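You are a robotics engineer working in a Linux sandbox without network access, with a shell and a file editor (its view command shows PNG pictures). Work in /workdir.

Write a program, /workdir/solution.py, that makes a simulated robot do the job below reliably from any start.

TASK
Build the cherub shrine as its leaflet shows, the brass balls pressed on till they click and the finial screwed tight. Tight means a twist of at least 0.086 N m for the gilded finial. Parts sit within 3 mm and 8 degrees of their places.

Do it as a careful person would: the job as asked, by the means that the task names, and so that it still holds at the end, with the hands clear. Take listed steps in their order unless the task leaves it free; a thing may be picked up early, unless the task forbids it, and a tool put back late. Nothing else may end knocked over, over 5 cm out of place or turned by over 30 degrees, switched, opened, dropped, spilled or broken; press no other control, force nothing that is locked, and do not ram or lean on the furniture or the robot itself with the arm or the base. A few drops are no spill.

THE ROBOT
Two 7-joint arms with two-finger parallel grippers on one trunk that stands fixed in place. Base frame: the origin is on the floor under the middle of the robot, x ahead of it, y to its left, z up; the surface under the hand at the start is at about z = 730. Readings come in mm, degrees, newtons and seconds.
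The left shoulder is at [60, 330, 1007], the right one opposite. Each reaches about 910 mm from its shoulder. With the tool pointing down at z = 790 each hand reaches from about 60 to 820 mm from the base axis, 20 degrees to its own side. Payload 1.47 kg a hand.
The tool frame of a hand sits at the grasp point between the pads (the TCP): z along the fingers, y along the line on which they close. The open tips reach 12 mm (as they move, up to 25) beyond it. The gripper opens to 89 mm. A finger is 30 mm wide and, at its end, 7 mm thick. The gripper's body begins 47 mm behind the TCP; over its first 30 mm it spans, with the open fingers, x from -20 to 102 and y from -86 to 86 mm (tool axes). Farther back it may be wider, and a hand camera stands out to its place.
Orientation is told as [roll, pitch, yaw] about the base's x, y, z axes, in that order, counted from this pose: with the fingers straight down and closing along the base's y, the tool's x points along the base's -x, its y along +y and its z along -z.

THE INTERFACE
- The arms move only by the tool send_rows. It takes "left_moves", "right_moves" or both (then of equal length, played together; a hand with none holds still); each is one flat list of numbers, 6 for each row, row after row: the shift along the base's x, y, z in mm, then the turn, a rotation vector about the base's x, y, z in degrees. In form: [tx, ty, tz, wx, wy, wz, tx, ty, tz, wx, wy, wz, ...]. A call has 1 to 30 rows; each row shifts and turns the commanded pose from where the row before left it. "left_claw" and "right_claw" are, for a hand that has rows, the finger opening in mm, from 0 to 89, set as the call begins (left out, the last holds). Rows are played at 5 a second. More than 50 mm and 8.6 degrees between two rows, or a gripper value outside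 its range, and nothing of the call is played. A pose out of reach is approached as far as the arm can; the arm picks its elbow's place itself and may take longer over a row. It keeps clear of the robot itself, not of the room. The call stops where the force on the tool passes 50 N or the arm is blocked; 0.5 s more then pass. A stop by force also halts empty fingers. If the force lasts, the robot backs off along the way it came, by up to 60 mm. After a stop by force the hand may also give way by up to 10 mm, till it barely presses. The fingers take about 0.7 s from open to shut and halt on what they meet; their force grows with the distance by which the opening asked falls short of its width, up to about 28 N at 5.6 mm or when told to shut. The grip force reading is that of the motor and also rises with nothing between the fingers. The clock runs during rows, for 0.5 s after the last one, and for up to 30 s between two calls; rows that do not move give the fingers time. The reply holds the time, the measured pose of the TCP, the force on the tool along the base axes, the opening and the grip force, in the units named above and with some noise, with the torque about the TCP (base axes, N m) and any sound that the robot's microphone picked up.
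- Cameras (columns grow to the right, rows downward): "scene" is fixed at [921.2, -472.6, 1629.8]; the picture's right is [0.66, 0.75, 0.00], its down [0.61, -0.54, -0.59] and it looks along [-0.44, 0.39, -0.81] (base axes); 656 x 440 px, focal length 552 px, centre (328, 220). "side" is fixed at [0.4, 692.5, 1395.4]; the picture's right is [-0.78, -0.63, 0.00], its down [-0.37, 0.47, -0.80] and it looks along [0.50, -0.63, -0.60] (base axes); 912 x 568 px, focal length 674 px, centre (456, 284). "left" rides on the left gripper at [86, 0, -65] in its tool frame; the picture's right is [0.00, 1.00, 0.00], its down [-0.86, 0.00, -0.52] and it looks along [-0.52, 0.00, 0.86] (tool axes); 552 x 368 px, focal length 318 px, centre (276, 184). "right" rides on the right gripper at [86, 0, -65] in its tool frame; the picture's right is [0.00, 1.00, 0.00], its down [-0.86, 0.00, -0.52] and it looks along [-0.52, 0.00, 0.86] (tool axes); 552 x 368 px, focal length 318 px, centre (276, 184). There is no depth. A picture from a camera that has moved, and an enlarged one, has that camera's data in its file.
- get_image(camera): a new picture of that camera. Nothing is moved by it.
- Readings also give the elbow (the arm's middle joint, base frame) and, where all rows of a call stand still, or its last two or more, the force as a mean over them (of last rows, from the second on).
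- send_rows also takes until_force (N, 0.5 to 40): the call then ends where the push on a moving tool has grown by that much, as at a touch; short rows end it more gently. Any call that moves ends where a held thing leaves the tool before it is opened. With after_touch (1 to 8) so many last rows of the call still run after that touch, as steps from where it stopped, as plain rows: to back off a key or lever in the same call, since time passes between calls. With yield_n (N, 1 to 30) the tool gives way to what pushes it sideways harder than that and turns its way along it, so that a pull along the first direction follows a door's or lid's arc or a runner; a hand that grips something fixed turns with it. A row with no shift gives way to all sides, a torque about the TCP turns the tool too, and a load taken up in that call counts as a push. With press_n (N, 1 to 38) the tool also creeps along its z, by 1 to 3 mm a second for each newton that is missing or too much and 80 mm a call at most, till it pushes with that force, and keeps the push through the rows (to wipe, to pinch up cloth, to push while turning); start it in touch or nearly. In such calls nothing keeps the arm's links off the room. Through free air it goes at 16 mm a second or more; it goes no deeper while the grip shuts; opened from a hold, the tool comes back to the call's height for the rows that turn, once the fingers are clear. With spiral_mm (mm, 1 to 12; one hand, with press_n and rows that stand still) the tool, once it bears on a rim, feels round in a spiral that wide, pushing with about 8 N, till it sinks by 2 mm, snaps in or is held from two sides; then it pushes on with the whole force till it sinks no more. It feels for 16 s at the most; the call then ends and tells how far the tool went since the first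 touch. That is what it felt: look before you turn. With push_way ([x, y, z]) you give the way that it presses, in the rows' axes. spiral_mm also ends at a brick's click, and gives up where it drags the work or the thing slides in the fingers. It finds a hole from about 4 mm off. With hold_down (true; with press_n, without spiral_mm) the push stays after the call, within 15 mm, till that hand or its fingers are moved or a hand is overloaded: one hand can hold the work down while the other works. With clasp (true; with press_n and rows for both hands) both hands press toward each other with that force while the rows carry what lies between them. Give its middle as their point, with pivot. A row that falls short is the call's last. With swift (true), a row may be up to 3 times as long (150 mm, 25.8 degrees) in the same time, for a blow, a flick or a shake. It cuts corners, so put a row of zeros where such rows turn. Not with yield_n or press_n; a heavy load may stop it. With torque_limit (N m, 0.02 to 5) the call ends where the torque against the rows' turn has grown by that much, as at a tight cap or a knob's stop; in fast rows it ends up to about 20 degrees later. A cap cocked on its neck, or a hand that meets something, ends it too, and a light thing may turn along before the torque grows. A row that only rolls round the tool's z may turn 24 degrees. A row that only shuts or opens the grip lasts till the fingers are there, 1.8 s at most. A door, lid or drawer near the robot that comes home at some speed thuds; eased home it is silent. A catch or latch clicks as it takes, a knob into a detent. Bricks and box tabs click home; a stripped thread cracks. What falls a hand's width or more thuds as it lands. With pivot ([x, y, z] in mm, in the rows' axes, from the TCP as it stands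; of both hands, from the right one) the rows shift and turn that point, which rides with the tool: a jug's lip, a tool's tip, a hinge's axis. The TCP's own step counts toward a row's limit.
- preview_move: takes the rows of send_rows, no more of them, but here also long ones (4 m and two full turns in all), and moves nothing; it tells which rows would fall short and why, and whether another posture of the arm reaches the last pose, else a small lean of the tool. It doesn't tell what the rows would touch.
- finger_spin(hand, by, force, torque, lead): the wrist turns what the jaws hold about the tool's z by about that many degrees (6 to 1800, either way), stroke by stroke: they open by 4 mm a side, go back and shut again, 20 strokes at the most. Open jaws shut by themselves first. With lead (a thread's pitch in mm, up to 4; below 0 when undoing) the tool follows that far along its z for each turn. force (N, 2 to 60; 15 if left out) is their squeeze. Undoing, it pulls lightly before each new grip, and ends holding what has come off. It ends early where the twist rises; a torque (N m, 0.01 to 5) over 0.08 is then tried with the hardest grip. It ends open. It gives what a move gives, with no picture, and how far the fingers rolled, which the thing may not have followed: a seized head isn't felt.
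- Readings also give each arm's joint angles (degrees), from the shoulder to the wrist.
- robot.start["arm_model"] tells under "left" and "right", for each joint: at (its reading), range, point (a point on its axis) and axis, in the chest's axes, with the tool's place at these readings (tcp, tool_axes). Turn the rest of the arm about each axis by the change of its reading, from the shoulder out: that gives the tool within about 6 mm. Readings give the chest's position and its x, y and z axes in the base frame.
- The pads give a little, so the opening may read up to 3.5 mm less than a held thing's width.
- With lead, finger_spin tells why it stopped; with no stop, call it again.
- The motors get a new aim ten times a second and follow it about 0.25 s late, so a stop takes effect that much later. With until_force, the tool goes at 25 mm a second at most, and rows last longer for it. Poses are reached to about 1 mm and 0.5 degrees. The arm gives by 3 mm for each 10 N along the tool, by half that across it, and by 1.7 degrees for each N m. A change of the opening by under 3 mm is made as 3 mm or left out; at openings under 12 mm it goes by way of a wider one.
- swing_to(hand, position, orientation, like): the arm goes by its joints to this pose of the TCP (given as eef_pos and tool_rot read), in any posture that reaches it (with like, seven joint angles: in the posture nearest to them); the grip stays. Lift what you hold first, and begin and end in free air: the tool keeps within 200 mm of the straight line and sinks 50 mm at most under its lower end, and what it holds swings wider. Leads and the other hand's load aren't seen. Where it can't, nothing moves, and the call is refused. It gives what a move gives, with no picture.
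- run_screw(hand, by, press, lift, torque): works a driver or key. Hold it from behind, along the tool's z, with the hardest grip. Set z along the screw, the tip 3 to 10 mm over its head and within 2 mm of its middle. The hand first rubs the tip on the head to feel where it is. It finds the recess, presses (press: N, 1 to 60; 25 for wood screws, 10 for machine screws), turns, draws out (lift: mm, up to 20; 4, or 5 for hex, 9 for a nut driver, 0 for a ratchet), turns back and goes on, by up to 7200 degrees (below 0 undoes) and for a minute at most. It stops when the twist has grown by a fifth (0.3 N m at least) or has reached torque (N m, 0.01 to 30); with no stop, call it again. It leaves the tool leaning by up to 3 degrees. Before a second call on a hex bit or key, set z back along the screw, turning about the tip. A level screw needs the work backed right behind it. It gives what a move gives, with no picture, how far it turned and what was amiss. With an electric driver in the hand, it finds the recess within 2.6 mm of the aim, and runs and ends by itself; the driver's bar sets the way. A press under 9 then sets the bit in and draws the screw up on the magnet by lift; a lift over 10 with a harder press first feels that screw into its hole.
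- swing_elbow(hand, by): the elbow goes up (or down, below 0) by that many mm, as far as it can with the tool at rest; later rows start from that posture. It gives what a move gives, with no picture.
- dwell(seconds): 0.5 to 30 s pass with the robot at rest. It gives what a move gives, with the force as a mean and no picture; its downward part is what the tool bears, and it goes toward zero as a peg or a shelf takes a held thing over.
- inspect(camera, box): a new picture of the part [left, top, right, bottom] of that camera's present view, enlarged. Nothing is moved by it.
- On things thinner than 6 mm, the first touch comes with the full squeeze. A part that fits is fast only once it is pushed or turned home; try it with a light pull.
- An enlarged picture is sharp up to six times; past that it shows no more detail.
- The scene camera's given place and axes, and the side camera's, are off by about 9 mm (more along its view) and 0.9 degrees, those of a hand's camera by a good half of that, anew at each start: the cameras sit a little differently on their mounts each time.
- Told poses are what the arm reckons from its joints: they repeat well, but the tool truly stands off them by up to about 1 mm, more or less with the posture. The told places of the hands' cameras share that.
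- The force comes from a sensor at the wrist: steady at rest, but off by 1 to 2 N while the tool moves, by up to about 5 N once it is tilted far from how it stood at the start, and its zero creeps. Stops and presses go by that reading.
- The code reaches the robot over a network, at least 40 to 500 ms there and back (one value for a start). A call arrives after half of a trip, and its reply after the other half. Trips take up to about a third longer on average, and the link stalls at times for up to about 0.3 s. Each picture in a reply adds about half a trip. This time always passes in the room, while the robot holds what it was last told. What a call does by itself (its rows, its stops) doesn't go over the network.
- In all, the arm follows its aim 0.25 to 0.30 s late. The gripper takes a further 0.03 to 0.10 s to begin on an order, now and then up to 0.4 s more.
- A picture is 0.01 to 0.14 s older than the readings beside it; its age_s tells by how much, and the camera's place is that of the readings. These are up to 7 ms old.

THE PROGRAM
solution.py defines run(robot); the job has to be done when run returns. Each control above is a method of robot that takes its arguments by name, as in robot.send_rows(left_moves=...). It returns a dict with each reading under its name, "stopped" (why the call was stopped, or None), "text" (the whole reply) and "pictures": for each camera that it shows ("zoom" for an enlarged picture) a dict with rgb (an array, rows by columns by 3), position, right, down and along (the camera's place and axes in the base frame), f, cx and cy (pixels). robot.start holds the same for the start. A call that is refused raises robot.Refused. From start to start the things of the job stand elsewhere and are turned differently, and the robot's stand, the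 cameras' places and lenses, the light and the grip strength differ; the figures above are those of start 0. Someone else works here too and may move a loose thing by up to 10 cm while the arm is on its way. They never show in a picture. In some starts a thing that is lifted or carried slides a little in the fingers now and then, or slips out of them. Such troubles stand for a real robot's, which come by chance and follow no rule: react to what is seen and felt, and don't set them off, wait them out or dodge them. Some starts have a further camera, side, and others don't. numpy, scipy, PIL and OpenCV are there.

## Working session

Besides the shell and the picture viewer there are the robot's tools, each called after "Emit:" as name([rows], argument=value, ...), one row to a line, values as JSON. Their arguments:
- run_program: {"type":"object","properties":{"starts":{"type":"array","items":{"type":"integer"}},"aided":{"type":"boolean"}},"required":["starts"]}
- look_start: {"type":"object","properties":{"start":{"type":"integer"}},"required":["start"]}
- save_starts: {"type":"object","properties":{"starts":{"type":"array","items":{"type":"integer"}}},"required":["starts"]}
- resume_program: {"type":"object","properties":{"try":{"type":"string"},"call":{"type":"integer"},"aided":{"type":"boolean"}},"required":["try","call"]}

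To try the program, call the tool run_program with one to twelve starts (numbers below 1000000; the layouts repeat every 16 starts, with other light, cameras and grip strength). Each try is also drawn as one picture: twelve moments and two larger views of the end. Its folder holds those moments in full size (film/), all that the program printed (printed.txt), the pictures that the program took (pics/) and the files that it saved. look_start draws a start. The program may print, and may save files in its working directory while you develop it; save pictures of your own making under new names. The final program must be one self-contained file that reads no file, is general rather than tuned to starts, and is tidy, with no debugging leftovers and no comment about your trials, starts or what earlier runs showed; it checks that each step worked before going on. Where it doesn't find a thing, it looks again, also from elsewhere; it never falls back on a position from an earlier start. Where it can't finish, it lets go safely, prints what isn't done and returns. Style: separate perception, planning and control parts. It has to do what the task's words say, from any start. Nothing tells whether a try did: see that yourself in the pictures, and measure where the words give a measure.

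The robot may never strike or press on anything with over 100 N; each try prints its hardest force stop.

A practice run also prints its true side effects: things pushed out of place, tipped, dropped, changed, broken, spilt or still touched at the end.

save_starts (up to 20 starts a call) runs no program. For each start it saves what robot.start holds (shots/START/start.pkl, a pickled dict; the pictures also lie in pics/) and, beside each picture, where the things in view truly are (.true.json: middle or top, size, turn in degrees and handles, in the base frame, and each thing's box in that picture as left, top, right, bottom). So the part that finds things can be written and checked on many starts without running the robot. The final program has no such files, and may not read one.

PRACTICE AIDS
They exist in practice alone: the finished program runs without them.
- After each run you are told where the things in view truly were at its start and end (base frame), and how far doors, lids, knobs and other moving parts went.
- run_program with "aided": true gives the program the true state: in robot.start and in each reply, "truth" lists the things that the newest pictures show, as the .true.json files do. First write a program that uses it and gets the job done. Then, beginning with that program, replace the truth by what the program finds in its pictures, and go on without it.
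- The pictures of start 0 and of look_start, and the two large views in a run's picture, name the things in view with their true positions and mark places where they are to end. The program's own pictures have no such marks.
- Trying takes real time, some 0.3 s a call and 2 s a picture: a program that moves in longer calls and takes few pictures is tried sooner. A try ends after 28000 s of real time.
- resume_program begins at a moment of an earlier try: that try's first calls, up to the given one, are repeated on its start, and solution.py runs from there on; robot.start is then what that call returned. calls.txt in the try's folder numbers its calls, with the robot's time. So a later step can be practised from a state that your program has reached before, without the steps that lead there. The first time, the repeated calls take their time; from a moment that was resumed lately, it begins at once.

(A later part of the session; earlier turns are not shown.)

```bash
cd /workdir; cat src/20_kit.py | sed -n 1,241p
```

```text
# ---------------------------------------------------------------------------
# What is known beforehand: the robot, the bench, the kit and its leaflet
# ---------------------------------------------------------------------------

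DOWN = np.diag([-1.0, 1.0, -1.0, 1.0])
CAMERA = shift(86, 0, -65) @ turn(y=-31.1) @ turn(z=90)
WIDEST = 89.0
SIDES = (-1, 1)


def box(width, depth, bottom, top, x=0.0, y=0.0, **options):
    return Prism(rectangle(width, depth, x, y), bottom, top, **options)


def rod(radius, bottom, top, x=0.0, y=0.0):
    profile = [(0, bottom), (radius, bottom), (radius, top - 1.2), (radius - 1, top), (0, top)]
    return Lathe(profile, shift(x, y), sides=24)


def tip_reach(gap):
    """How far the fingertips reach beyond the TCP."""
    return np.sqrt(55 ** 2 - ((gap - 18) / 2) ** 2) - 30


def pad_middle(gap):
    return (tip_reach(gap) - 5) * UP


def _finger():
    def layer(half_width, root, tip, corner, inner, outer):
        angles = np.linspace(0, np.pi / 2, 4)
        bend = corner * np.c_[np.cos(angles) - 1, np.sin(angles) - 1] + (half_width, tip)
        return plate(np.r_[[(-half_width, root), (half_width, root)], bend, bend[::-1] * (-1, 1)], inner, outer)

    exact = Shape(layer(14.7, -38.7, -1.33, 2.7, 0.2, 2), layer(16.05, -40.1, 0, 4, 2, 7.15),
                  layer(7.7, -48, -7.6, 6, 7.15, 14.27), box(24, 14, -60, -40.5, y=10, drawn=False))
    return exact, Shape(box(33, 8, -41, 0.3, y=3.4), box(17, 8, -41, -7, y=10.5), box(32, 18, -60, -38, y=9))


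FINGER, FINGER_HULL = _finger()


def fingers(gap, tool=np.eye(4), shape=FINGER_HULL):
    return [Body(shape, tool @ turn(z=angle) @ shift(0, gap / 2, tip_reach(gap))) for angle in (0, 180)]


def jaws(gap):
    """Both fingers in full detail, in the tool's frame."""
    return Body(joined(fingers(gap, shape=FINGER)), np.eye(4))


@lru_cache
def hand_balls(gap):
    """Balls (x, y, z, radius) that cover the hand, the bulky ones with room to spare."""
    finger = [(x, 3.4, z, 3.6) for x in (-12.4, -6.2, 0, 6.2, 12.4) for z in (-3.6, -10)]
    finger += [(x, 3.4, z, 3.8) for x in (-12.4, 12.4) for z in (-17, -24, -31)]
    finger += [(0, 7.4, z, 7.4) for z in (-14, -23, -32)]
    finger += [(-8, 10, -44, 10), (8, 10, -44, 10), (0, 23, -57, 11), (0, 37, -68, 12), (0, 29, -84, 13)]
    finger = np.array(finger) + (0, gap / 2, tip_reach(max(gap - 10, 18)), 0)
    body = [(x, y, -62, 18) for x in (-11, 11) for y in (-36, -18, 0, 18, 36)]
    body += [(0, y, z, radius) for y in (-22, 22) for z, radius in ((-88, 36), (-116, 39), (-146, 42))]
    body += [(0, 0, -178, 56), (-43, 0, -92, 22), (-43, 0, -112, 22),
             (95, 0, -82, 24), (72, 0, -98, 13), (54, 0, -110, 13)]
    return np.r_[finger, finger * (1, -1, 1, 1), body]


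TRUNK = Body(Shape(rod(85, 700, 1600, -30), box(290, 900, 600, 745, 10)), np.eye(4))


@dataclass
class Grip:
    """A place to hold a part. Unturned, the fingers point down and close along the part's y.

    `depths` are how far the fingertips may go past the centre, the best first. From a depth
    of 0 they feel their way on till they touch what the part lies on.
    """

    centre: tuple
    width: float
    depths: tuple
    asides: tuple = ()
    turned: tuple = (0, 0, 0)
    cost: float = 0.0


@dataclass(eq=False)
class Kind:
    """A kind of part. Its origin is the middle of its underside and its front faces -y.

    `rests` are the turns in which it can lie still, `engagement` is how far it slides
    onto or into its seat, and `play` is how closely it has to be brought over that.
    """

    name: str
    colour: str
    shape: Shape
    grips: tuple = ()
    engagement: float = 0.0
    rests: tuple = ((0, 0, 0),)
    round: bool = False
    reversible: bool = False
    play: float = 0.5


MAKESHIFT = 250.0  # The cost of a grip that only serves to pick a fallen part up.
CROSSWISE = (0, 0, 90)
STANDING, LYING, ON_ITS_BACK, ON_ITS_TIP, UPENDED = ((angle, 0, 0) for angle in (0, 90, -90, 119, 180))

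# The bench is told from the middle of its board's top, with x away from the robot.
TABLE_HEIGHT, BOARD_THICKNESS, STAND_DEPTH = 730.0, 12.0, 14.0
BOARD = Kind("board", "board", Shape(box(330, 740, -BOARD_THICKNESS, 0)))
STANDS = Shape(box(24, 110, 0, 8, 130, -300), box(21.6, 49.6, 0, 9, 50, -290),
               *[box(19.6, 31.4, 0, STAND_DEPTH, x, -145) for x in (50, 120)],
               *[box(28, 28, 0, 12.5, -30, y) for y in (-262, -318)])
TABLE = Shape(box(820, 1190, -300, -BOARD_THICKNESS, 197, -100))
WALL = Shape(box(2400, 600, -300, 1200, 200, -995))
HEADROOM = Shape(box(1200, 1800, -300, 150, 300, -100))
LEAFLET = Kind("leaflet", "print", Shape(
    Prism(rectangle(424, 3, 0, 1.5), 1.7, 304, pose=turn(x=-30)),
    Prism([(3, 0), (152, 0), (152, 258)], -210, 210, pose=turn(z=90) @ turn(x=90), drawn=False)))

RODS = [(70 * side, y) for y in (50, -10) for side in SIDES]
PINS = [(66 * side, -48) for side in SIDES]

PLINTH = Kind("plinth", "dark", Shape(
    box(190, 140, 0, 0.01), box(190, 140, 0, 10.6, drawn=False),
    box(188.1, 138.1, 11.6, 11.7, holes=[rectangle(184.25, 134.25)]),
    box(181.5, 131.5, 10, 19.6, drawn=False), box(181.5, 131.5, 19.6, 19.7, holes=[rectangle(37.8, 9.5, 0, -51.7)]),
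    *[rod(2.3, 20, 70, *place) for place in RODS], *[rod(2.3, 20, 26.8, *place) for place in PINS]))

_HALF_LEG = [(2.8, 0), (10.05, 0), (10.45, 1), (10.45, 4), (8.45, 6), (9.85, 10.5)]
LEG = Kind("leg", "brass", Shape(Lathe(_HALF_LEG + [(10.45, 15)] + [(r, 30 - z) for r, z in _HALF_LEG[::-1]])),
           [Grip((0, 0, 18), 21, (13, 6), (6, 10.5))], 50, (STANDING, LYING), round=True, reversible=True, play=0.7)

_LUG = [(-14, 12), (14, 12), (14, 22), (7, 27.5), (0, 29.5), (-7, 27.5), (-14, 22)]
DECK = Kind("deck", "dark", Shape(
    box(164, 84, 0, 12, holes=[rectangle(98.5, 52, 0, 8), rectangle(95.4, 11.5, 0, -26)]
        + [oval(6.15, 6.15, x, y - 20) for x, y in RODS]),
    box(110, 76, 0, 4, drawn=False),
    *[Prism(_LUG, 72, 80, pose=turn(z=90 * side) @ turn(x=90)) for side in SIDES]),
    [Grip((0, 0, 7), 84, (5.5,), (20, 40))]
    + [Grip((76 * side, 0, 21), 8, (7,), turned=CROSSWISE, cost=12) for side in SIDES], 20, play=0.9)

CASE = Kind("timer case", "gilded", Shape(
    Taper(arch(93.8, 0, 123.7), arch(81.3, 0, 117.7), -25, 25),
    *[box(27.2, 13.8, 82, 98, 56.4 * side, 4, holes=[rectangle(15.2, 7.2, 59 * side, 4)]) for side in SIDES],
    Lathe([(0, 119), (9.8, 119), (9.8, 125), (0, 125)]), rod(2.8, 125, 148)),
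    [Grip((0, 0, 108), 50, (14,)), Grip((0, 0, 138), 6, (10, 5), turned=CROSSWISE, cost=6),
     Grip((0, 0, 142), 6, (6,), (10.5,), turned=CROSSWISE, cost=25)]
    + [Grip((66 * side, 4, 90), 16, (7,), turned=(90 * face, 0, 0), cost=10) for side in SIDES for face in SIDES],
    8, (STANDING, LYING, ON_ITS_BACK))

BALL = Kind("ball", "brass", Shape(Lathe(
    [(0, 10), (2.5, 10), (2.5, 1.2), (3.5, 0), (8, 0), (8, 0.8), (9.1, 5), (9.55, 8.7), (9.3, 12.8),
     (7.1, 16.8), (3.7, 18.8), (0, 19.8)])),
    [Grip((0, 0, 9), 19, (7.5, 5.5), (6, 10.5))], 8, (STANDING, LYING, UPENDED), round=True, play=0.7)

PANEL = Kind("cherub panel", "dark", Shape(
    plate(arch(93.4, 8, 131.5), 0.2, 3.2), box(94, 10, 0, 8), plate(oval(84, 72, 0, 48), -11, 0.2, drawn=False)),
    [Grip((0, 1.7, 127), 3, (4,), (5,)), Grip((0, 1.7, 119), 85, (6, 0), turned=CROSSWISE, cost=MAKESHIFT + 30)]
    + [Grip((x * side, 1.7, z), 3, (6,), cost=MAKESHIFT) for side in SIDES for x, z in ((22, 116), (38, 92))]
    + [Grip((x, 0, 4), 10, (4,), cost=MAKESHIFT) for x in (-40, 0, 40)]
    + [Grip((48 * side, -2, 4), 8, (0,), turned=(90, 0, 0), cost=MAKESHIFT) for side in SIDES],
    8, (ON_ITS_BACK, LYING))

_WING = [(-6.9, 13.7), (6.9, 13.7), (16.3, 17.4), (21.8, 15.8), (24.8, 21.5), (32.5, 22.3), (33.6, 29.7),
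         (42.8, 33.2), (42.7, 40), (52, 47.5), (48.7, 53), (57.8, 67.2), (38, 65), (18.5, 59.5),
         (4.2, 49.2), (-4.9, 32.3)]
_TAB = [(-6.35, 0), (6.35, 0), (7, 0.65), (7, 13.7), (-7, 13.7), (-7, 0.65)]
WING = Kind("wing", "white", Shape(plate(_WING, -2.8, 2.8), plate(_TAB, -3, 3)),
            [Grip((12, 0, 37), 5.6, (12, 6)), Grip((21, 0, 38), 38.5, (6, 0), turned=(42, 42, 83), cost=MAKESHIFT),
             Grip((0, 0, -4), 14, (6, 0), turned=CROSSWISE, cost=MAKESHIFT + 10)]
            + [Grip((x, 0, z), 5.8, (5,), cost=MAKESHIFT) for x, z in ((0, 9), (25, 29), (41, 54), (12, 46))],
            14, (LYING, ON_ITS_BACK), play=0.4)

TOOTH = 22.5
_TEETH = [transform(turn(z=TOOTH * tooth), (*corner, 0))[:2]
          for tooth in range(16) for corner in ((16.1, -2.1), (19, -1), (19, 1), (16.1, 2.1))]
COG = Kind("cog", "red", Shape(
    Prism(_TEETH, 0, 2.9, [oval(22, 22)]), Lathe([(3.27, 0), (8, 0), (8, 11), (7, 12), (3.27, 12)])),
    [Grip((0, 0, 9), 16, (5, 3.5), (6, 10.5)), Grip((0, 0, 2), 37, (1.5,), cost=8),
     Grip((0, 0, 1.5), 37, (5,), (10.5,), cost=MAKESHIFT)], 23, round=True)

FINIAL = Kind("finial", "brass", Shape(Lathe(
    [(0, 12), (3.2, 12), (3.2, 0), (12.2, 0), (12.8, 1.5), (12.8, 12.7), (4, 19.7), (5.5, 24), (1, 33.7), (0, 33.7)])),
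    [Grip((0, 0, 8.5), 25.6, (7, 5), (6, 10.5))], 11, (STANDING, LYING, ON_ITS_TIP), round=True)

CUP = Kind("cup", "brass", Shape(Lathe(
    [(0, 8), (2.7, 8), (2.7, 0), (11, 0), (11, 2), (7.5, 4), (7.5, 9), (11, 11), (11, 23), (8.3, 23), (7.4, 22),
     (7.4, 11.2), (0, 11.2)])),
    [Grip((0, 0, 17), 22, (9, 5), (6, 10.5)), Grip((0, 0, 11), 22, (6,), (10.5,), cost=6)],
    7, (STANDING, LYING, UPENDED), round=True)

CANDLE = Kind("candle", "white", Shape(Lathe(
    [(0, 0), (7, 0), (7, 44.6), (4.7, 47.5), (0.5, 49.5), (0.5, 53.4), (0, 53.4)])),
    [Grip((0, 0, 32), 14, (13, 4), (6, 10.5))], 12, (STANDING, LYING), round=True)

MEDALLION = Kind("medallion", "dark", Shape(
    plate(oval(55.7, 31.2, 0, 27.7, 40), -2.5, 2.5), box(35.8, 7.8, 0, 13.7),
    plate(oval(53, 29.6, 0, 27.7, 40), -2.7, 2.7, holes=[oval(49.3, 26.6, 0, 27.7, 40)])),
    [Grip((0, 0, 31), 5, (12, 6)), Grip((0, 0, 27.7), 56, (10, 5), (8,), turned=CROSSWISE, cost=3),
     Grip((0, 0, 6), 7.8, (5,), cost=MAKESHIFT), Grip((0, 0, 21.7), 43.3, (0,), turned=(90, 0, 0), cost=MAKESHIFT),
     *[Grip((0, 0, z), width, (0,), turned=CROSSWISE, cost=MAKESHIFT) for z, width in ((-3, 35.8), (17, 56))]],
    9, (STANDING, ON_ITS_BACK))

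LARGE = (PLINTH, DECK, CASE, PANEL)
SMALL = (LEG, BALL, CUP, FINIAL, CANDLE, COG, WING, MEDALLION)
FLAT = (PANEL, WING, MEDALLION)
FLOORS = {PLINTH: (20,), DECK: (4, 12)}
IN_STANDS = [(PANEL, shift(130, -300) @ turn(z=-90)), (MEDALLION, shift(50, -290) @ turn(z=-90)),
             *[(WING, shift(x, -145, 0.4) @ turn(z=-90) @ turn(y=3)) for x in (50, 120)]]


@dataclass(eq=False)
class Step:
    """A part, its seat as told from the plinth, and the number of the step whose part guides it.

    Where the fingers can't follow it all the way, it is left to sink the last `drop` by itself.
    """

    kind: Kind
    seat: np.ndarray
    host: int = 0
    drop: float = 0.0


STEPS = [
    Step(PLINTH, np.eye(4)),
    *[Step(LEG, shift(*place, 20)) for place in RODS],
    Step(DECK, shift(0, 20, 50)),
    *[Step(BALL, shift(*place, 62)) for place in RODS],
    Step(CASE, shift(0, 27.7, 54), 5),
    Step(PANEL, shift(0, -6, 54), 5, drop=3),
    Step(WING, shift(59, 31.7, 138), 10),
    Step(WING, shift(-59, 31.7, 138) @ turn(z=180), 10),
    Step(COG, shift(0, 27.7, 179), 10),
    Step(FINIAL, shift(0, 27.7, 191), 10),
    *[Step(CUP, shift(*place, 20)) for place in PINS],
    *[Step(CANDLE, shift(*place, 31.2), host) for place, host in zip(PINS, (16, 17))],
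    Step(MEDALLION, shift(0, -51.7, 11)),
]
```

```bash
cd /workdir; cat src/40_scene.py src/50_arm.py; cat dev/x4.py; cat dev/rs.sh
```

```text
# ---------------------------------------------------------------------------
# Perception: what stands where
# ---------------------------------------------------------------------------

LEVELS = (TABLE_HEIGHT, TABLE_HEIGHT + BOARD_THICKNESS)


def camera_mount(shots):
    """Where a hand's camera truly sits on it, from pictures of its fingers at known gaps."""
    poses, weights = [], []
    for view, gap in shots:
        body = jaws(gap)
        for reach in (5, 2, 0.4):
            result = fit(body, [view.from_tool(CAMERA)], [3, 3, 3, 0.6, 0.6, 0.6], reach, count=700)
            body.pose = result.pose
        poses.append(np.r_[result.pose[:3, 3], turn_between(np.eye(4), result.pose)])
        weights.append(result.support ** 4)
    mean = np.average(poses, 0, weights)
    return inverse(shift(*mean[:3]) @ turn(*mean[3:])) @ CAMERA


def find_bench(down, ahead):
    """The scene with its board and its leaflet, from views down and ahead; None if they don't show both."""
    carving = Carving(down, [], (100, -800), (1300, 800), 8)
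    boards = proposals(carving, BOARD, LEVELS[:1], lambda points: points[:, 0] < 900, range(-20, 21, 4))
    for board in find(boards, down, [], 8, most=1):
        def behind(points):
            return (abs(transform(inverse(board.pose), points)[:, :2] - (300, 0)) < (110, 300)).all(1)

        leaflets = proposals(carving, LEAFLET, LEVELS[:1], behind, range(-120, -59, 4), least=0.15)
        for leaflet in find(leaflets, down + ahead, [], 6, most=1):
            return Scene(board, leaflet)
    return None


def edge_on(held):
    """Whether a part is flat and held by its faces, so that the hand's own camera sees just its edge."""
    return held.kind in FLAT and abs(held.pose[1, 1]) > 0.9


def fit_held(held, view, gap, across, along=0.06):
    """A part's pose between the fingers, from the hand's own view in the tool's frame.

    It may have slid by about so much `across` the fingers and `along` them. If it is seen
    edge-on, only its lean can be told, and a ball's outline tells nothing of its turn.
    """
    reach = max(across, along)
    lean = 2.5 if held.kind is CASE or held.kind is DECK and gap < 40 else 0.3
    slack = [across, 0.3, along, lean, 0.3 if held.kind is BALL else reach, lean]
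    if edge_on(held):
        slack = [0, 0.3, 0, lean, 0, 0]
    return fit(held, [view], slack, reach, pivot=pad_middle(gap), count=400)


def fit_slid(held, view, gap, anyhow):
    """The pose of a part that may have slid in the fingers.

    One camera hardly tells a slide across them from one along them. The second is the likelier
    for all but small shifts, unless the part is suspected to have slid `anyhow`.
    """
    best, wide = (fit_held(held, view, gap, across) for across in (1, 5))
    if wide.support > best.support + 0.02:
        best = wide
    along, pad = fit_held(held, view, gap, 0.06, 6), pad_middle(gap)
    shifted = length(transform(best.pose @ inverse(held.pose), pad) - pad) > 1.3
    if along.support > best.support + (-0.05 if shifted else 0.15):
        best = along
    free = fit_held(held.at(best.pose), view, gap, 4, 4)
    return free if free.support > best.support + (0.04 if anyhow else 0.25) else best


def fit_face(held, view, gap):
    """A flat part's pose between the fingers, from a view of its face that shows them too."""
    hand = fit(jaws(gap), [view], [1.5, 1.5, 1.5, 0.3, 0.3, 0.3], 3, [held], count=700)
    view = view.from_tool(inverse(hand.pose) @ view.pose, fingers(gap))
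    fits = [fit(held.at(shift(z=slide) @ held.pose), [view], [6, 0, 6, 0, 8, 0], reach, pivot=pad_middle(gap))
            for slide, reach in ((0, 2), (0, 6), (0, 12), (8, 5), (16, 5))]
    return max(fits, key=lambda result: result.support)


class Scene:
    """The bench, the loose parts, and the shrine: its plinth and the parts seated so far.

    `doubts` are places where something was seen but not recognised.
    """

    def __init__(self, board, leaflet):
        self.board, self.leaflet = board, leaflet
        self.table, self.stands, self.wall = (Body(shape, board.pose) for shape in (TABLE, STANDS, WALL))
        self.loose, self.shrine, self.doubts = [], [], []

    def bodies(self, without=()):
        bodies = (self.table, self.board, self.stands, self.wall, self.leaflet, *self.shrine, *self.loose)
        return [body for body in bodies if body not in without]

    def hiders(self, without=()):
        return self.bodies((self.table, self.wall, *without))

    def room(self, tool, balls, further=()):
        """How near balls that ride on the tool come to the scene's bodies and any further ones."""
        return clearance(carried_balls(tool[None], balls), [*self.bodies(), *further], 25)[0]

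    def seat(self, step, like=None):
        """The step's part as it is to sit on the shrine; a round one is turned `like` a given part."""
        host = step.host if step.host < len(self.shrine) else 0
        pose = self.shrine[host].pose @ inverse(STEPS[host].seat) @ step.seat
        if like and step.kind.round:
            pose = pose @ turn(z=yaw_of(like.pose) - yaw_of(pose))
        return Thing(step.kind.shape, pose, step.kind)

    def target(self, step):
        """The step's part as it is to be let go."""
        seat = self.seat(step)
        return seat.at(shift(z=step.drop) @ seat.pose)

    def sunk(self, thing):
        """How far a part has to be lifted before it is free to move sideways."""
        seats = [self.seat(step) for step in STEPS[len(self.shrine):] if step.kind is thing.kind]
        at_seat = any(length((seat.middle - thing.middle)[:2]) < 10 for seat in seats)
        return thing.kind.engagement if at_seat else STAND_DEPTH

    def at_the_brink(self):
        """The round parts that lie on the board where they might roll off it."""
        return [thing for thing in self.loose if thing.kind.round and not thing.upright
                and thing.middle[2] > LEVELS[1] + 5
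                and (abs(transform(inverse(self.board.pose), thing.middle)) > BOARD.shape.high - 15)[:2].any()]

    def surplus(self, held=()):
        """For each kind, how many more of it are known than the steps to come need."""
        counts = Counter(thing.kind for thing in (*self.loose, *held))
        counts.subtract(step.kind for step in STEPS[len(self.shrine):])
        return counts

    def move_host(self, host, pose):
        """Gives a part of the shrine a new pose and takes along what it carries."""
        motion = pose @ inverse(self.shrine[host].pose)
        self.shrine = [part.at(motion @ part.pose) if host in (0, number, STEPS[number].host) else part
                       for number, part in enumerate(self.shrine)]

    def follow_host(self, host, views, reaches):
        """Fits a part of the shrine anew and tells whether it is there."""
        thing = self.shrine[host]
        fits = [fit(thing, views, [reach, reach, 0, 0, 0, reach / 2], reach, self.hiders([thing]), count=500)
                for reach in reaches]
        best = max(fits, key=lambda result: result.support)
        if best.support > 0.3:
            self.move_host(host, best.pose)
        return best.support > 0.3

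    def glance_at(self, seat, view):
        """A part as it sits, if one view leaves no doubt that it is in its seat."""
        result = fit(seat, [view], [1, 1, 0, 0, 0, 1], 1.5, self.hiders())
        part = seat.at(result.pose)
        return part if result.support > 0.45 and length(part.middle - seat.middle) < 2 else None

    def examine(self, seat, views):
        """A part as views from several sides show it, in its seat or stuck above it."""
        hiders, engagement = self.hiders(), seat.kind.engagement
        home, *stuck = (fit(seat.at(shift(z=share * engagement) @ seat.pose), views, [reach] * 6, reach, hiders)
                        for share, reach in ((0, 1.5), (0, 4), (0.5, 4), (1, 4)))
        stuck = [result for result in stuck if seat.at(result.pose).middle[2] > seat.middle[2] - 1]
        best = max([home, *stuck], key=lambda result: result.support + 0.08 * (result is home))
        return replace(seat, pose=best.pose, support=best.support)

    def find_shrine(self, views):
        """Finds the shrine again after it has been moved and tells whether that worked."""
        plinth = self.shrine[0]
        whole = Kind("shrine", "gilded", joined([part.at(inverse(plinth.pose) @ part.pose) for part in self.shrine]))
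        carving = Carving(views, [self.leaflet, *self.loose], plinth.middle[:2] - 260, plinth.middle[:2] + 260, 4)
        proposed = proposals(carving, whole, LEVELS[1:], lambda points: length(points - plinth.middle) < 150,
                             yaw_of(plinth.pose) + np.arange(-48, 49, 6), least=0.2)
        proposed.append((0.4, Thing(whole.shape, plinth.pose, whole)))
        found = find(proposed, views, self.hiders(self.shrine), 5, most=1)
        if found:
            self.move_host(0, found[0].pose)
        return bool(found)

    def at_rest(self, thing):
        """A freely fitted part, levelled if it nearly lies level, and brought into touch with the scene."""
        for rest in {STANDING, UPENDED, *thing.kind.rests}:
            top = turn(*rest)[2, :3]
            if thing.kind.round:
                top[:2] = length(top[:2]) * unit(thing.pose[2, :2])
            righting = turn_onto(thing.pose[:3, :3] @ top, UP)
            if length(righting) < min(np.degrees(2 / thing.shape.radius), 5):
                thing = thing.at(turned(thing.pose, righting, thing.middle))
        marks = np.r_[thing.corners, thing.middle + samples_of(thing.shape)[1] @ thing.pose[:3, :3].T]

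        def misfit(lift):
            gaps = np.array([body.distance(marks + lift * UP, 10).min() for body in self.bodies()])
            return max(gaps.min(), 0) - gaps[gaps < 0].sum() + 0.5 * abs(lift)

        return thing.at(shift(z=min(np.arange(-3, 3.1, 0.25), key=misfit)) @ thing.pose)

    def identify(self, thing, views):
        """A roughly known part as close views from several sides show it, or None if they don't."""
        if thing.kind is BALL:
            seen, _ = recognise(thing.look_alikes(), views, self.hiders(), 3)
        else:
            seen = find_fallen(thing.kind, views, self, thing.middle, 20, least=0.2)
        return seen if seen and seen.support > 0.33 else None

    def is_gone(self, thing, views):
        hiders = self.hiders([thing])
        _, result = recognise([thing], best_views(thing, views, hiders, 3), hiders, 2)
        return result.extent > 4 * thing.shape.radius and result.support < 0.22

    def take_stock(self, views, centre, radius):
        """Within a radius of a point: forgets the loose parts that are gone and finds those not yet known."""
        def within(points):
            return length((points - centre)[..., :2]) < radius

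        def allowed(points):
            return (within(points) & (distance_to(floors, points - 2 * UP) < 4) & (self.wall.distance(points) > 40)
                    & (distance_to(self.hiders([self.stands]), points + 4 * UP) > -2.5))

        self.loose = [thing for thing in self.loose if not (within(thing.middle) and self.is_gone(thing, views))]
        self.doubts = [doubt for doubt in self.doubts if not within(doubt.middle)]
        for kind, pose in IN_STANDS:
            guess = Thing(kind.shape, self.board.pose @ pose, kind)
            if within(guess.middle) and self.surplus()[kind] < 0 and not any(map(guess.is_like, self.loose)):
                self.loose += find([(0.38, guess)], views, self.hiders(), 4)
        floors = [self.table, self.board, *[part for part in (*self.shrine, *self.loose) if part.kind in FLOORS]]
        levels = LEVELS + tuple(part.pose[2, 3] + height for part in floors[2:] for height in FLOORS[part.kind])
        low, high = self.table.bounds
        low, high = np.maximum(low - 80, centre - radius - 120)[:2], np.minimum(high + 80, centre + radius + 120)[:2]
        for kinds, cell, turns in ((LARGE, 4, 10), (SMALL, 2, 20)):
            surplus = self.surplus()
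            kinds = [kind for kind in kinds if surplus[kind] < 0 or kind.colour == "brass" and kind in surplus]
            carving = Carving(views, [self.leaflet, *self.shrine, *self.loose], low, high, cell)
            proposed = [pair for kind in kinds
                        for pair in proposals(carving, kind, levels, allowed, range(0, 360, turns))]
            self.loose += find(proposed, views, self.hiders(), 1.25 * cell, rejected=self.doubts)
        self.doubts = [doubt for doubt in self.doubts if self.table.distance(doubt.middle[None] - 200 * UP)[0] < -40]
        plinths = [thing for thing in self.loose if thing.kind is PLINTH]
        if plinths:
            self.shrine = [max(plinths, key=lambda thing: thing.support)]
            self.loose = [thing for thing in self.loose if thing not in plinths]
# ---------------------------------------------------------------------------
# Planning: the arms' kinematics and the room that they need
# ---------------------------------------------------------------------------


def signed_angle(first, second, axis):
    return np.degrees(np.arctan2((np.cross(first, second) * axis).sum(-1), (first * second).sum(-1)))


def carried_balls(tools, balls):
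    """Balls given in the tool's frame, as they stand at each of many tool poses."""
    placed = np.empty((len(tools), len(balls), 4))
    placed[..., :3] = balls[:, :3] @ tools[:, :3, :3].transpose(0, 2, 1) + tools[:, None, :3, 3]
    placed[..., 3] = balls[:, 3]
    return placed


def clearance(balls, bodies, enough):
    """For each set of balls, the least room to any of the bodies, up to `enough`."""
    room = np.full(len(balls), float(enough))
    if not len(balls):
        return room
    flat = balls.reshape(-1, 4)
    x, y, z, radius = np.ascontiguousarray(flat.T)
    radius = radius + enough
    lows, highs = (x - radius, y - radius, z - radius), (x + radius, y + radius)
    for body in bodies:
        low, high = body.bounds
        near = np.flatnonzero((lows[2] < high[2]) & (lows[0] < high[0]) & (lows[1] < high[1])
                              & (highs[0] > low[0]) & (highs[1] > low[1]))
        if len(near):
            gaps = body.distance(flat[near, :3], radius[near]) - flat[near, 3]
            np.minimum.at(room, near // balls.shape[1], gaps)
    return room


class Arm:
    """One arm's kinematics. All methods work on many poses or postures at once.

    `shunned` are postures that the robot would not take or that led to trouble.
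    """

    FOLDED = np.array([[0, 0, 0, 180, 0, 0, 0]])

    def __init__(self, side, start):
        model = start["arm_model"][side]
        chest, tool = np.eye(4), np.eye(4)
        chest[:3] = np.c_[np.transpose(start["chest axes"]), start["chest position"]]
        tool[:3] = np.c_[np.transpose(model["tool_axes"]), model["tcp"]]
        axes, points = unit(model["axis"]) @ chest[:3, :3].T, transform(chest, model["point"])
        self.side, self.limits, self.shunned = side, np.transpose(model["range"]), []
        self._given, self._tool = np.array(model["at"]), chest @ tool
        self._twists = np.zeros((7, 4, 4))
        self._twists[:, :3, :3] = np.cross(np.eye(3), axes[:, None])
        self._twists[:, :3, 3] = np.cross(points, axes)

        folded = np.concatenate(self._links(self.FOLDED))
        axes = np.einsum("jab,jb->ja", folded[:, :3, :3], axes)
        self.shoulder, elbow, wrist = (transform(folded[joint], points[joint]) for joint in (1, 3, 5))
        tool = folded[6] @ self._tool
        self._signs = np.sign(axes[range(7), (2, 1, 2, 1, 2, 1, 2)]) * (1, 1, 1, -1, -1, 1, -1)
        self._upper, self._lower, self._last = np.diff([self.shoulder, elbow, wrist, tool[:3, 3]], axis=0) @ (1, 0, 1j)
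        self._roll = signed_angle(np.array([0, 1, 0]), tool[:3, 1], -UP)
        covers = {1: [(self.shoulder + (0, 0, z), 85) for z in (100, 200)],
                  3: [(elbow, 95), (elbow + (70, 0, -50), 65), (wrist + (0, 0, 200), 65), (wrist + (0, 0, 120), 70)],
                  4: [(wrist + (0, 40 * side, z), 52) for side in SIDES for z in (0, 60)],
                  5: [(wrist + (self._last.real, 0, z), 55) for z in (0, -35)]}
        self._covers = {joint: np.array([(*transform(inverse(folded[joint]), centre), radius)
                                         for centre, radius in balls]) for joint, balls in covers.items()}

        self.outward = np.sign(self.shoulder[1])
        self.rest = shift(285, 425 * self.outward, 1130) @ turn(z=180) @ DOWN
        self.column = Body(Shape(rod(80, -400, -105)), shift(*self.shoulder))
        self.parked = self.body(self.postures(self.rest[None])[0][0])

    def _links(self, postures):
        angles = np.radians(postures - self._given).T[..., None, None]
        turns = (np.eye(4) + np.sin(angle) * twist + (1 - np.cos(angle)) * (twist @ twist)
                 for angle, twist in zip(angles, self._twists))
        return list(itertools.accumulate(turns, np.matmul))

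    def tools(self, postures):
        return self._links(postures)[6] @ self._tool

    def balls(self, postures):
        links = self._links(postures)
        return np.concatenate([carried_balls(links[joint], balls) for joint, balls in self._covers.items()], 1)

    def body(self, posture):
        """The arm and its hand as an obstacle."""
        hand = carried_balls(self.tools(posture[None]), np.array([(0, 0, -10, 65), (30, 0, -110, 100)]))[0]
        balls = np.r_[self.balls(posture[None])[0], hand, [(*self.shoulder, 130)]]
        half_circle = oval(2, 2)[np.r_[-6:7]]
        return Body(Shape(*[Lathe(ball[3] * half_circle, shift(*ball[:3]), sides=8) for ball in balls]), np.eye(4))

    def _reach(self, tools, rolls):
        """The arm, its elbow straight up, when the wrist's hinge lies at given angles round the tool.

        Gives how far the hinge is from square to the forearm, and the arm's directions.
        """
        (x, y, along), cos, sin = tools[:, :3, :3].transpose(2, 0, 1), np.cos(rolls)[..., None], np.sin(rolls)[..., None]
        hinge = cos * y + sin * x
        wrist = tools[:, :3, 3] - self.shoulder + self._last.imag * along + self._last.real * (cos * x - sin * y)
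        aim = np.hypot(wrist[..., 0], wrist[..., 1]) + 1j * wrist[..., 2]
        outward = wrist * (1, 1, 0) / aim.real[..., None]
        upper, lower = abs(self._upper), abs(self._lower)
        bend = np.arccos(np.clip((abs(aim) ** 2 + upper ** 2 - lower ** 2) / (2 * upper * abs(aim)), -1, 1))
        elbow = upper * np.exp(1j * (np.angle(aim) + bend))
        rise = np.angle((aim - elbow) / self._lower)
        forearm = np.sin(rise)[..., None] * outward - np.cos(rise)[..., None] * UP
        return (forearm * hinge).sum(-1), (outward, bend, elbow, rise, forearm, hinge)

    def postures(self, tools):
        """The postures that reach the poses, and how many degrees each keeps from the joints'
        limits, from full stretch and from a locked wrist."""
        step, along = np.pi / 6, tools[:, :3, 2]
        skews, (outward, *_, hinge) = self._reach(tools, step * np.arange(13)[:, None])
        level = np.cross(outward, hinge)[:-1, :, 2] + 2
        crossings = np.diff(np.sign(skews), axis=0)
        rolls = step * (np.argmax([level * (crossings > 0), level * (crossings < 0)], axis=1) + 0.5)
        for span in (step / 2, step / 10, step / 50):
            before, after = self._reach(tools, np.array([rolls - span, rolls + span]))[0]
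            slope = (after - before) / (2 * span) + 1e-9
            rolls -= np.clip((before + after) / (2 * slope), -2 * span, 2 * span)
        skews, (outward, bend, elbow, rise, forearm, hinge) = self._reach(tools, rolls)
        lean = np.angle(elbow / self._upper, deg=True)
        angles = np.stack([np.angle(outward @ (1, 1j, 0), deg=True), -lean, 0 * lean, np.degrees(rise) - lean,
                           signed_angle(np.cross(UP, outward), hinge, forearm), signed_angle(forearm, along, hinge),
                           np.degrees(rolls) - self._roll], -1)
        postures = (self.FOLDED + angles * self._signs + 180) % 360 - 180
        spare = np.min([(postures - self.limits[0]).min(-1), (self.limits[1] - postures).min(-1),
                        2 * np.degrees(bend), 2 * np.degrees(abs(slope)) - 5, 100 - 2e4 * abs(skews)], axis=0)
        for shunned in self.shunned:
            spare[length((postures - shunned) * (1, 1, 1, 0.7, 0.3, 0.3, 0.1)) < 6] = 0
        best = (np.minimum(spare, 15) - 0.05 * abs(postures[..., 4])).argmax(0), range(len(tools))
        return postures[best], spare[best]

    def shun(self, tool):
        if length((tool - self.rest)[:3, 3]) > 150:
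            self.shunned.append(self.postures(tool[None])[0][0])

    def within_reach(self, tools):
        """The poses, drawn toward the shoulder by up to 40 mm where the arm would be overstretched."""
        root = tools[:, :3, 3] + self._last.imag * tools[:, :3, 2] - self.shoulder
        across = unit(np.cross(tools[:, :3, 2], np.cross(root, tools[:, :3, 2])))
        excess = length(root - self._last.real * across) - abs(self._upper) - abs(self._lower) + 5
        drawn = tools.copy()
        drawn[:, :3, 3] -= np.clip(1.1 * excess, 0, 40)[:, None] * unit(root * (1, 1, 0))
        return drawn

MOST_SETBACKS = 7
_ODDS = {PANEL:1, WING:1, MEDALLION:1, DECK:.7, CASE:.4, COG:.8, FINIAL:.5, LEG:.15, BALL:.15, CUP:.35, CANDLE:.35}
def _resume(robot):
    rng = np.random.default_rng(int(robot.start['pictures']['left']['rgb'].sum()))
    b = Builder(robot); decided = set(); swing = Hand.swing
    def dropping(h, goal):
        n = len(b.scene.shrine) if b.scene else 0
        if h.held and n not in decided and h.held.kind is STEPS[n].kind:
            decided.add(n)
            if rng.random() < _ODDS[h.held.kind]:
                way = h.way_to(goal); d = length(way[:3]) + 1e-6; f = min(rng.uniform(.15, .9), rng.uniform(20, 170) / d)
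                q0 = h.reading('joint angles'); q = q0 + f * (h.arm.postures(goal[None])[0][0] - q0)
                swing(h, h.arm.tools(q[None])[0]); held, h.held = h.held, None
                print('INJECT', n, held.kind.name, h.tool[:3, 3].round())
                h.play([[*way[:3] / d * min(8, .03 * d), 0, 0, 0]] * 3, min(h.gap + 7, 89)); h.set_gap(0); h.held = held; h.settle()
        swing(h, goal)
    Hand.swing = dropping
    b.get_ready()
    while len(b.scene.shrine) < len(STEPS):
        b.vain_hunts = 2 * bool(b.scene.shrine); b.build(); n = len(b.scene.shrine)
        if n < len(STEPS):
            print('SKIP', n)
            if STEPS[n].kind in (PLINTH, LEG, DECK, CASE): break
            b.finish(); b.accept(b.scene.seat(STEPS[n]))
    b.finish(); print(b.faults)
#!/bin/bash
# rs.sh RUN CKPREFIX [last step count]
cd /workdir; f=$(ls /workdir/runs/$1/ck/$2* | head -1)
cat > dev/x1.py <<P

def _resume(robot):
    b = _load('$f')[0]; b.vain_hunts = 0; b.studied = set(); b.strayed = getattr(b, "strayed", set()); b.setbacks = 0
    $4
    class Done(Exception): pass
    accept = Builder.accept
    def stop(s, part):
        accept(s, part)
        if len(s.scene.shrine) >= ${3:-99}: raise Done
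    Builder.accept = stop
    try: b.build()
    except Done: pass
    b.finish(); print(len(b.scene.shrine), b.faults)
P
dev/mk.sh dev/x1.py; echo $f
```

```bash
cd /workdir; cat dev/harness.py; cat dev/lg.py; ls runs | tail -9; for s in 26 30 31; do echo == $s; grep -nE "INJECT|Step |SKIP|While" runs/046_start$s/printed.txt | grep -n "" | sed -n 1,14p | cut -c1-120; done
```

```text
# ======================= development harness (not part of the final program) =======================
import pickle, time, os, traceback, functools, io
np.set_printoptions(precision=2, suppress=True, linewidth=200)
def _vec(T): return np.r_[T[:3,3], turn_between(np.eye(4), T)]
class _P(pickle.Pickler):
    def persistent_id(self, o):
        if isinstance(o, _Proxy): return 'ROBOT'
        if isinstance(o, Grasp): return next(f'grasps_of({_IDS[id(k)]})[{grasps_of(k).index(o)}]' for k in {s.kind for s in STEPS} if any(o.width == g.width for g in k.grips) and o in grasps_of(k))
        return _IDS.get(id(o))
class _U(pickle.Unpickler):
    def persistent_load(self, k): return _H.get('robot') if k == 'ROBOT' else eval(k, globals())
def _dump(o, f):
    with open(f, 'wb') as h: _P(h).dump(o)
def _load(f): return _U(open(f, 'rb')).load()
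_H = dict(n=0, k=0, t0=time.time())
_IDS = {}
for _n, _o in list(globals().items()):
    if isinstance(_o, (Kind, Shape)) or isinstance(_o, type) and _o.__module__ == Kind.__module__: _IDS[id(_o)] = _n
    if isinstance(_o, Kind): _IDS[id(_o.shape)] = _n + '.shape'
for _n, _o in enumerate(STEPS): _IDS[id(_o)] = f'STEPS[{_n}]'
def _log(*a):
    with open('log.txt', 'a') as f: _print(*a, file=f)
import builtins; _print = builtins.print
def print(*a):
    _log('>>', *a)
    if not str(a[0]).startswith(' '): _print(_H['n'], *a)
def _track(r):
    for t in r.get('truth') or []:
        if 'centre' not in t: continue
        known = _H.setdefault('seen', {}).setdefault(t['name'], []); m = np.array(t['centre'])
        if all(length(m - k) > 8 for k in known):
            known.append(m); _log('  TRUE', t['name'], m, t.get('yaw'), t.get('tilt'), len(known))
    _H['truth'] = r.get('truth')
class _Proxy:
    def __init__(s, r): _track(r.start); s.r = r; s.start = r.start; s.Refused = r.Refused
    def __getattr__(s, name):
        def f(**k):
            side = k.get('hand') or k.get('camera') or ('left' if 'left_moves' in k else 'right' if 'right_moves' in k else _H.get('side', 'left')); _H['side'] = side
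            d = {a.replace(side + '_', ''): (f"{len(v)//6}x{np.reshape(v, (-1, 6)).sum(0).round(1).tolist()}" if a.endswith('moves') else np.round(v, 1).tolist() if not isinstance(v, (str, bool)) else v) for a, v in k.items() if a not in ('like', 'hand', 'camera')}
            _H['n'] += 1
            try: r = getattr(s.r, name)(**k)
            except s.Refused as e: _log(_H['n'], name, d, 'REFUSED', e); raise
            if side + '_eef_pos' in r:
                extra = ' '.join(l for l in r['text'].split('\n') if not l.startswith(('time_s', 'left_', 'right_', 'chest', 'left joints', 'right joints'))).replace('the force on the tool changed by as much as was asked', 'TOUCH').split('; the commanded pose')[0]
                g = lambda n: str(r.get(side + '_' + n)).replace(', ', ' ')
                _log(_H['n'], 't%.0f/%.0f' % (r['time_s'], time.time() - _H['t0']), side[0], name, '' if name in ('dwell', 'swing_to') else str(d).replace("'", '').replace(', ', ' '), '->', g('eef_pos'), g('tool_rot'), 'F' + g('force'), 'g' + g('finger_gap'), 'T' + g('wrist_torque') if r.get('stopped') or 'press_n' in k else '', extra)
                _H['t'] = r['time_s']
            else: _log(_H['n'], side[0], name, d)
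            if name in ('get_image', 'inspect'): _track(r)
            return r
        return f
def _draw(view, body, hiders, size=(400, 300)):
    im = (255 * (view.rgb / 255.) ** .7).astype(np.uint8)
    uv = view.project(body.corners); lo, hi = np.clip([uv.min(0), uv.max(0)], 0, im.shape[1::-1])
    k = min(np.array(size) / (hi - lo + 30)); o = np.array(size) / 2 - k * (lo + hi) / 2
    im = cv2.warpAffine(im, np.c_[k * np.eye(2), o], size, flags=cv2.INTER_CUBIC)
    t = Trace(body, view, hiders, 500); t.search(body.pose, .25)
    for u, q in zip(np.round(view.project(t.origins) * k + o).astype(int), t.support(body.pose)):
        if 0 <= u[0] < size[0] and 0 <= u[1] < size[1]: im[u[1], u[0]] = (0, 90, 255) if q > .4 else (255, 0, 0)
    return im
def _note(tag, body, result, views, hiders, args):
    _H['k'] += 1; os.makedirs('fits', exist_ok=True); name = f"fits/{_H['n']:04d}_{_H['k']:03d}_{tag}_{body.kind.name.split()[-1]}"
    d = np.r_[transform(result.pose, body.shape.middle) - body.middle, turn_between(body.pose, result.pose)]
    _log('  FIT', name[5:], 'sup %.2f ext %.0f' % (result.support, result.extent), 'moved', d.round(2))
    if views: cv2.imwrite(name + '.png', _draw(views[-1], Body(body.shape, result.pose), hiders)[..., ::-1])
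    _dump(args, name + '.pkl')
_fit, _recognise = fit, recognise
import sys as _sys
def fit(body, views, slack, reach, hiders=(), **k):
    r = _fit(body, views, slack, reach, hiders, **k); who = _sys._getframe(1).f_code.co_name
    if 'robot' in _H and who != 'fitted' and not _H.get('quiet') and hasattr(body, 'kind'): _note(who, body, r, views, hiders, (body, views, slack, reach, hiders, k, r))
    return r
def recognise(guesses, views, hiders, reach):
    t, r = _recognise(guesses, views, hiders, reach); who = _sys._getframe(1).f_code.co_name
    if 'robot' in _H and who != 'find': _note(who, guesses[0], r, views, hiders, (guesses, views, hiders, reach))
    return t, r
def _wrap(cls, name, before=None, after=None):
    f = getattr(cls, name)
    @functools.wraps(f)
    def g(*a, **k):
        if 'robot' not in _H: return f(*a, **k)
        if before: before(*a, **k)
        t = time.process_time(); r = f(*a, **k)
        if after: after(r, time.process_time() - t, *a, **k)
        return r
    setattr(cls, name, g)
def _ck(tag):
    def f(*a, **k):
        os.makedirs('ck', exist_ok=True); _dump(a, f"ck/{_H['n']:04d}_{tag}.pkl"); _log('CK', _H['n'], tag, *[x.kind.name for x in a if isinstance(x, Step)])
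    return f
def _desc(t): return f"{t.kind.name} {t.middle.round().astype(int).tolist()} up{t.pose[2,2]:.1f} s{t.support:.2f}"
for _n in ('do', 'seat', 'insert', 'screw_on', 'recover', 'check_seat'): _wrap(Builder, _n, _ck(_n))
_wrap(Scene, 'take_stock', _ck('stock'), lambda r, t, s, v, c, rad: _log('STOCK %.1fs' % t, {k.name: n for k, n in s.surplus().items() if n}, '; '.join(_desc(x) for x in s.shrine[:1] + s.loose if length((x.middle - c)[:2]) < rad)))
_wrap(Builder, 'pick', lambda b, h, m: _log('MOVE', m.arm.side, _desc(m.thing), '->', m.goal.middle.round(), 'cost %.1f' % m.cost, 'w', m.grasp.width, 'lean', angle_between(m.pick[:3, 2], -UP).round(), angle_between(m.place[:3, 2], -UP).round()))
_wrap(Builder, 'peck', None, lambda r, t, b, h, home, *a, **k: _log('>> peck', h.held.kind.name, 'IN' if r < ENTERED[h.held.kind] else 'rim', h.way_to(home).round(2)))
_find_fallen = find_fallen
def find_fallen(kind, views, scene, centre, radius, least):
    _H['quiet'] = 1; t = _find_fallen(kind, views, scene, centre, radius, least); _H['quiet'] = 0
    if 'robot' in _H:
        _ck('fallen')(kind, views, scene, centre, radius, least); _log('>> fallen r%d' % radius, t and _desc(t))
        if t: _note('fallen', t, Fit(t.pose, t.support, 0), views, scene.hiders(), None)
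    return t
_run = run
def run(robot):
    _H['robot'] = robot = _Proxy(robot); t0 = time.time()
    try: (_resume if '_resume' in globals() else _run)(robot)
    except Exception: _print(_H['n'], traceback.format_exc()[-700:]); _log(traceback.format_exc())
    _print('calls', _H['n'], 'robot s', _H.get('t'), 'real %.0f cpu %.0f' % (time.time() - t0, time.process_time()))
#!/usr/bin/env python3
# lg.py RUN [from to] [-g regex] : compact log view
import sys,re,glob
a=sys.argv[1:]; g=None; W=230
if '-g' in a: i=a.index('-g'); g=a[i+1]; del a[i:i+2]
if '-w' in a: i=a.index('-w'); W=int(a[i+1]); del a[i:i+2]
d=sorted(glob.glob('/workdir/runs/*'+a[0]) if '_' in a[0] else glob.glob('/workdir/runs/*_start'+a[0]))[-1]
lo,hi=(int(a[1]),int(a[2])) if len(a)>2 else (0,1e9); n=0
for l in open(d+'/log.txt'):
    m=re.match(r'(\d+) ',l)
    if m: n=int(m.group(1))
    if l.startswith('Traceback'): break
    if not lo<=n<=hi: continue
    if g and not re.search(g,l): continue
    if not g and re.match(r'\d+ (\w (inspect|get_image)|t[\d/]+ \w dwell)',l): continue
    l=re.sub(r"(left|right) joints allow a turn about the tool's z of: \[.*?\] ?",'',l.rstrip())
    l=l.replace('send_rows','rows').replace('[0.0 0.0 0.0 0.0 0.0 0.0]','0').replace('-0.0 ','0 ').replace('-0.0]','0]')
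    l=re.sub(r'(\d)\.0?(?=[ \]}])',r'\1',l); l=re.sub(r' +',' ',l)
    print(l[:W])
045_start68
046_start19
046_start23
046_start26
046_start27
046_start28
046_start29
046_start30
046_start31
== 26
1:1:164 INJECT 5 deck [511. 151. 850.]
2:2:168 Step 5: the deck slipped out of the fingers.
3:3:248 INJECT 7 ball [ 387. -184.  829.]
4:4:252 Step 7: the ball slipped out of the fingers.
5:5:377 INJECT 10 timer case [588. 490. 874.]
6:6:381 Step 10: the timer case slipped out of the fingers.
7:7:491 INJECT 11 cherub panel [ 607. -272.  963.]
8:8:495 Step 11: the cherub panel slipped out of the fingers.
9:9:644 Step 11: the left arm finds no way.
10:10:654 Step 11: the left arm finds no way.
11:11:664 Step 11: the left arm finds no way.
12:12:674 Step 11: the left arm finds no way.
13:13:684 Step 11: the left arm finds no way.
14:14:694 Step 11: the left arm finds no way.
== 30
1:1:136 INJECT 3 leg [522. 142. 845.]
2:2:140 Step 3: the leg slipped out of the fingers.
3:3:358 INJECT 10 timer case [538. 278. 928.]
4:4:362 Step 10: the timer case slipped out of the fingers.
5:5:397 Step 10: the timer case slipped out of the fingers.
6:6:432 Step 10: the timer case slipped out of the fingers.
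7:7:501 INJECT 11 cherub panel [ 600. -227.  968.]
8:8:505 Step 11: the cherub panel slipped out of the fingers.
9:9:555 Step 11: the right arm has no clear way.
10:10:555 Step 11: the right arm has no clear way.
11:11:555 Step 11: the right arm has no clear way.
12:12:555 Step 11: the right arm has no clear way.
13:13:555 Step 11: the right arm has no clear way.
14:14:555 Step 11: the right arm has no clear way.
== 31
1:1:102 Step 1: the right hand was held up.
2:2:146 Step 2: the leg slipped out of the fingers.
3:3:319 Step 8: the ball slipped out of the fingers.
4:4:506 Step 9: there is no way to bring the ball to its seat.
5:5:643 Step 9: there is no way to bring the ball to its seat.
6:6:735 Step 9: there is no way to bring the ball to its seat.
7:7:872 Step 9: there is no way to bring the ball to its seat.
8:8:1072 Step 9: the ball isn't where it was.
9:9:1094 Step 9: there is no way to bring the ball to its seat.
10:10:1318 Step 9: the fingers missed the ball.
11:11:1515 Step 9: there is no way to bring the ball to its seat.
12:12:1515 SKIP 9
13:13:1588 Step 11: the cherub panel slipped out of the fingers.
14:14:1619 Step 11: the cherub panel slipped out of the fingers.
```

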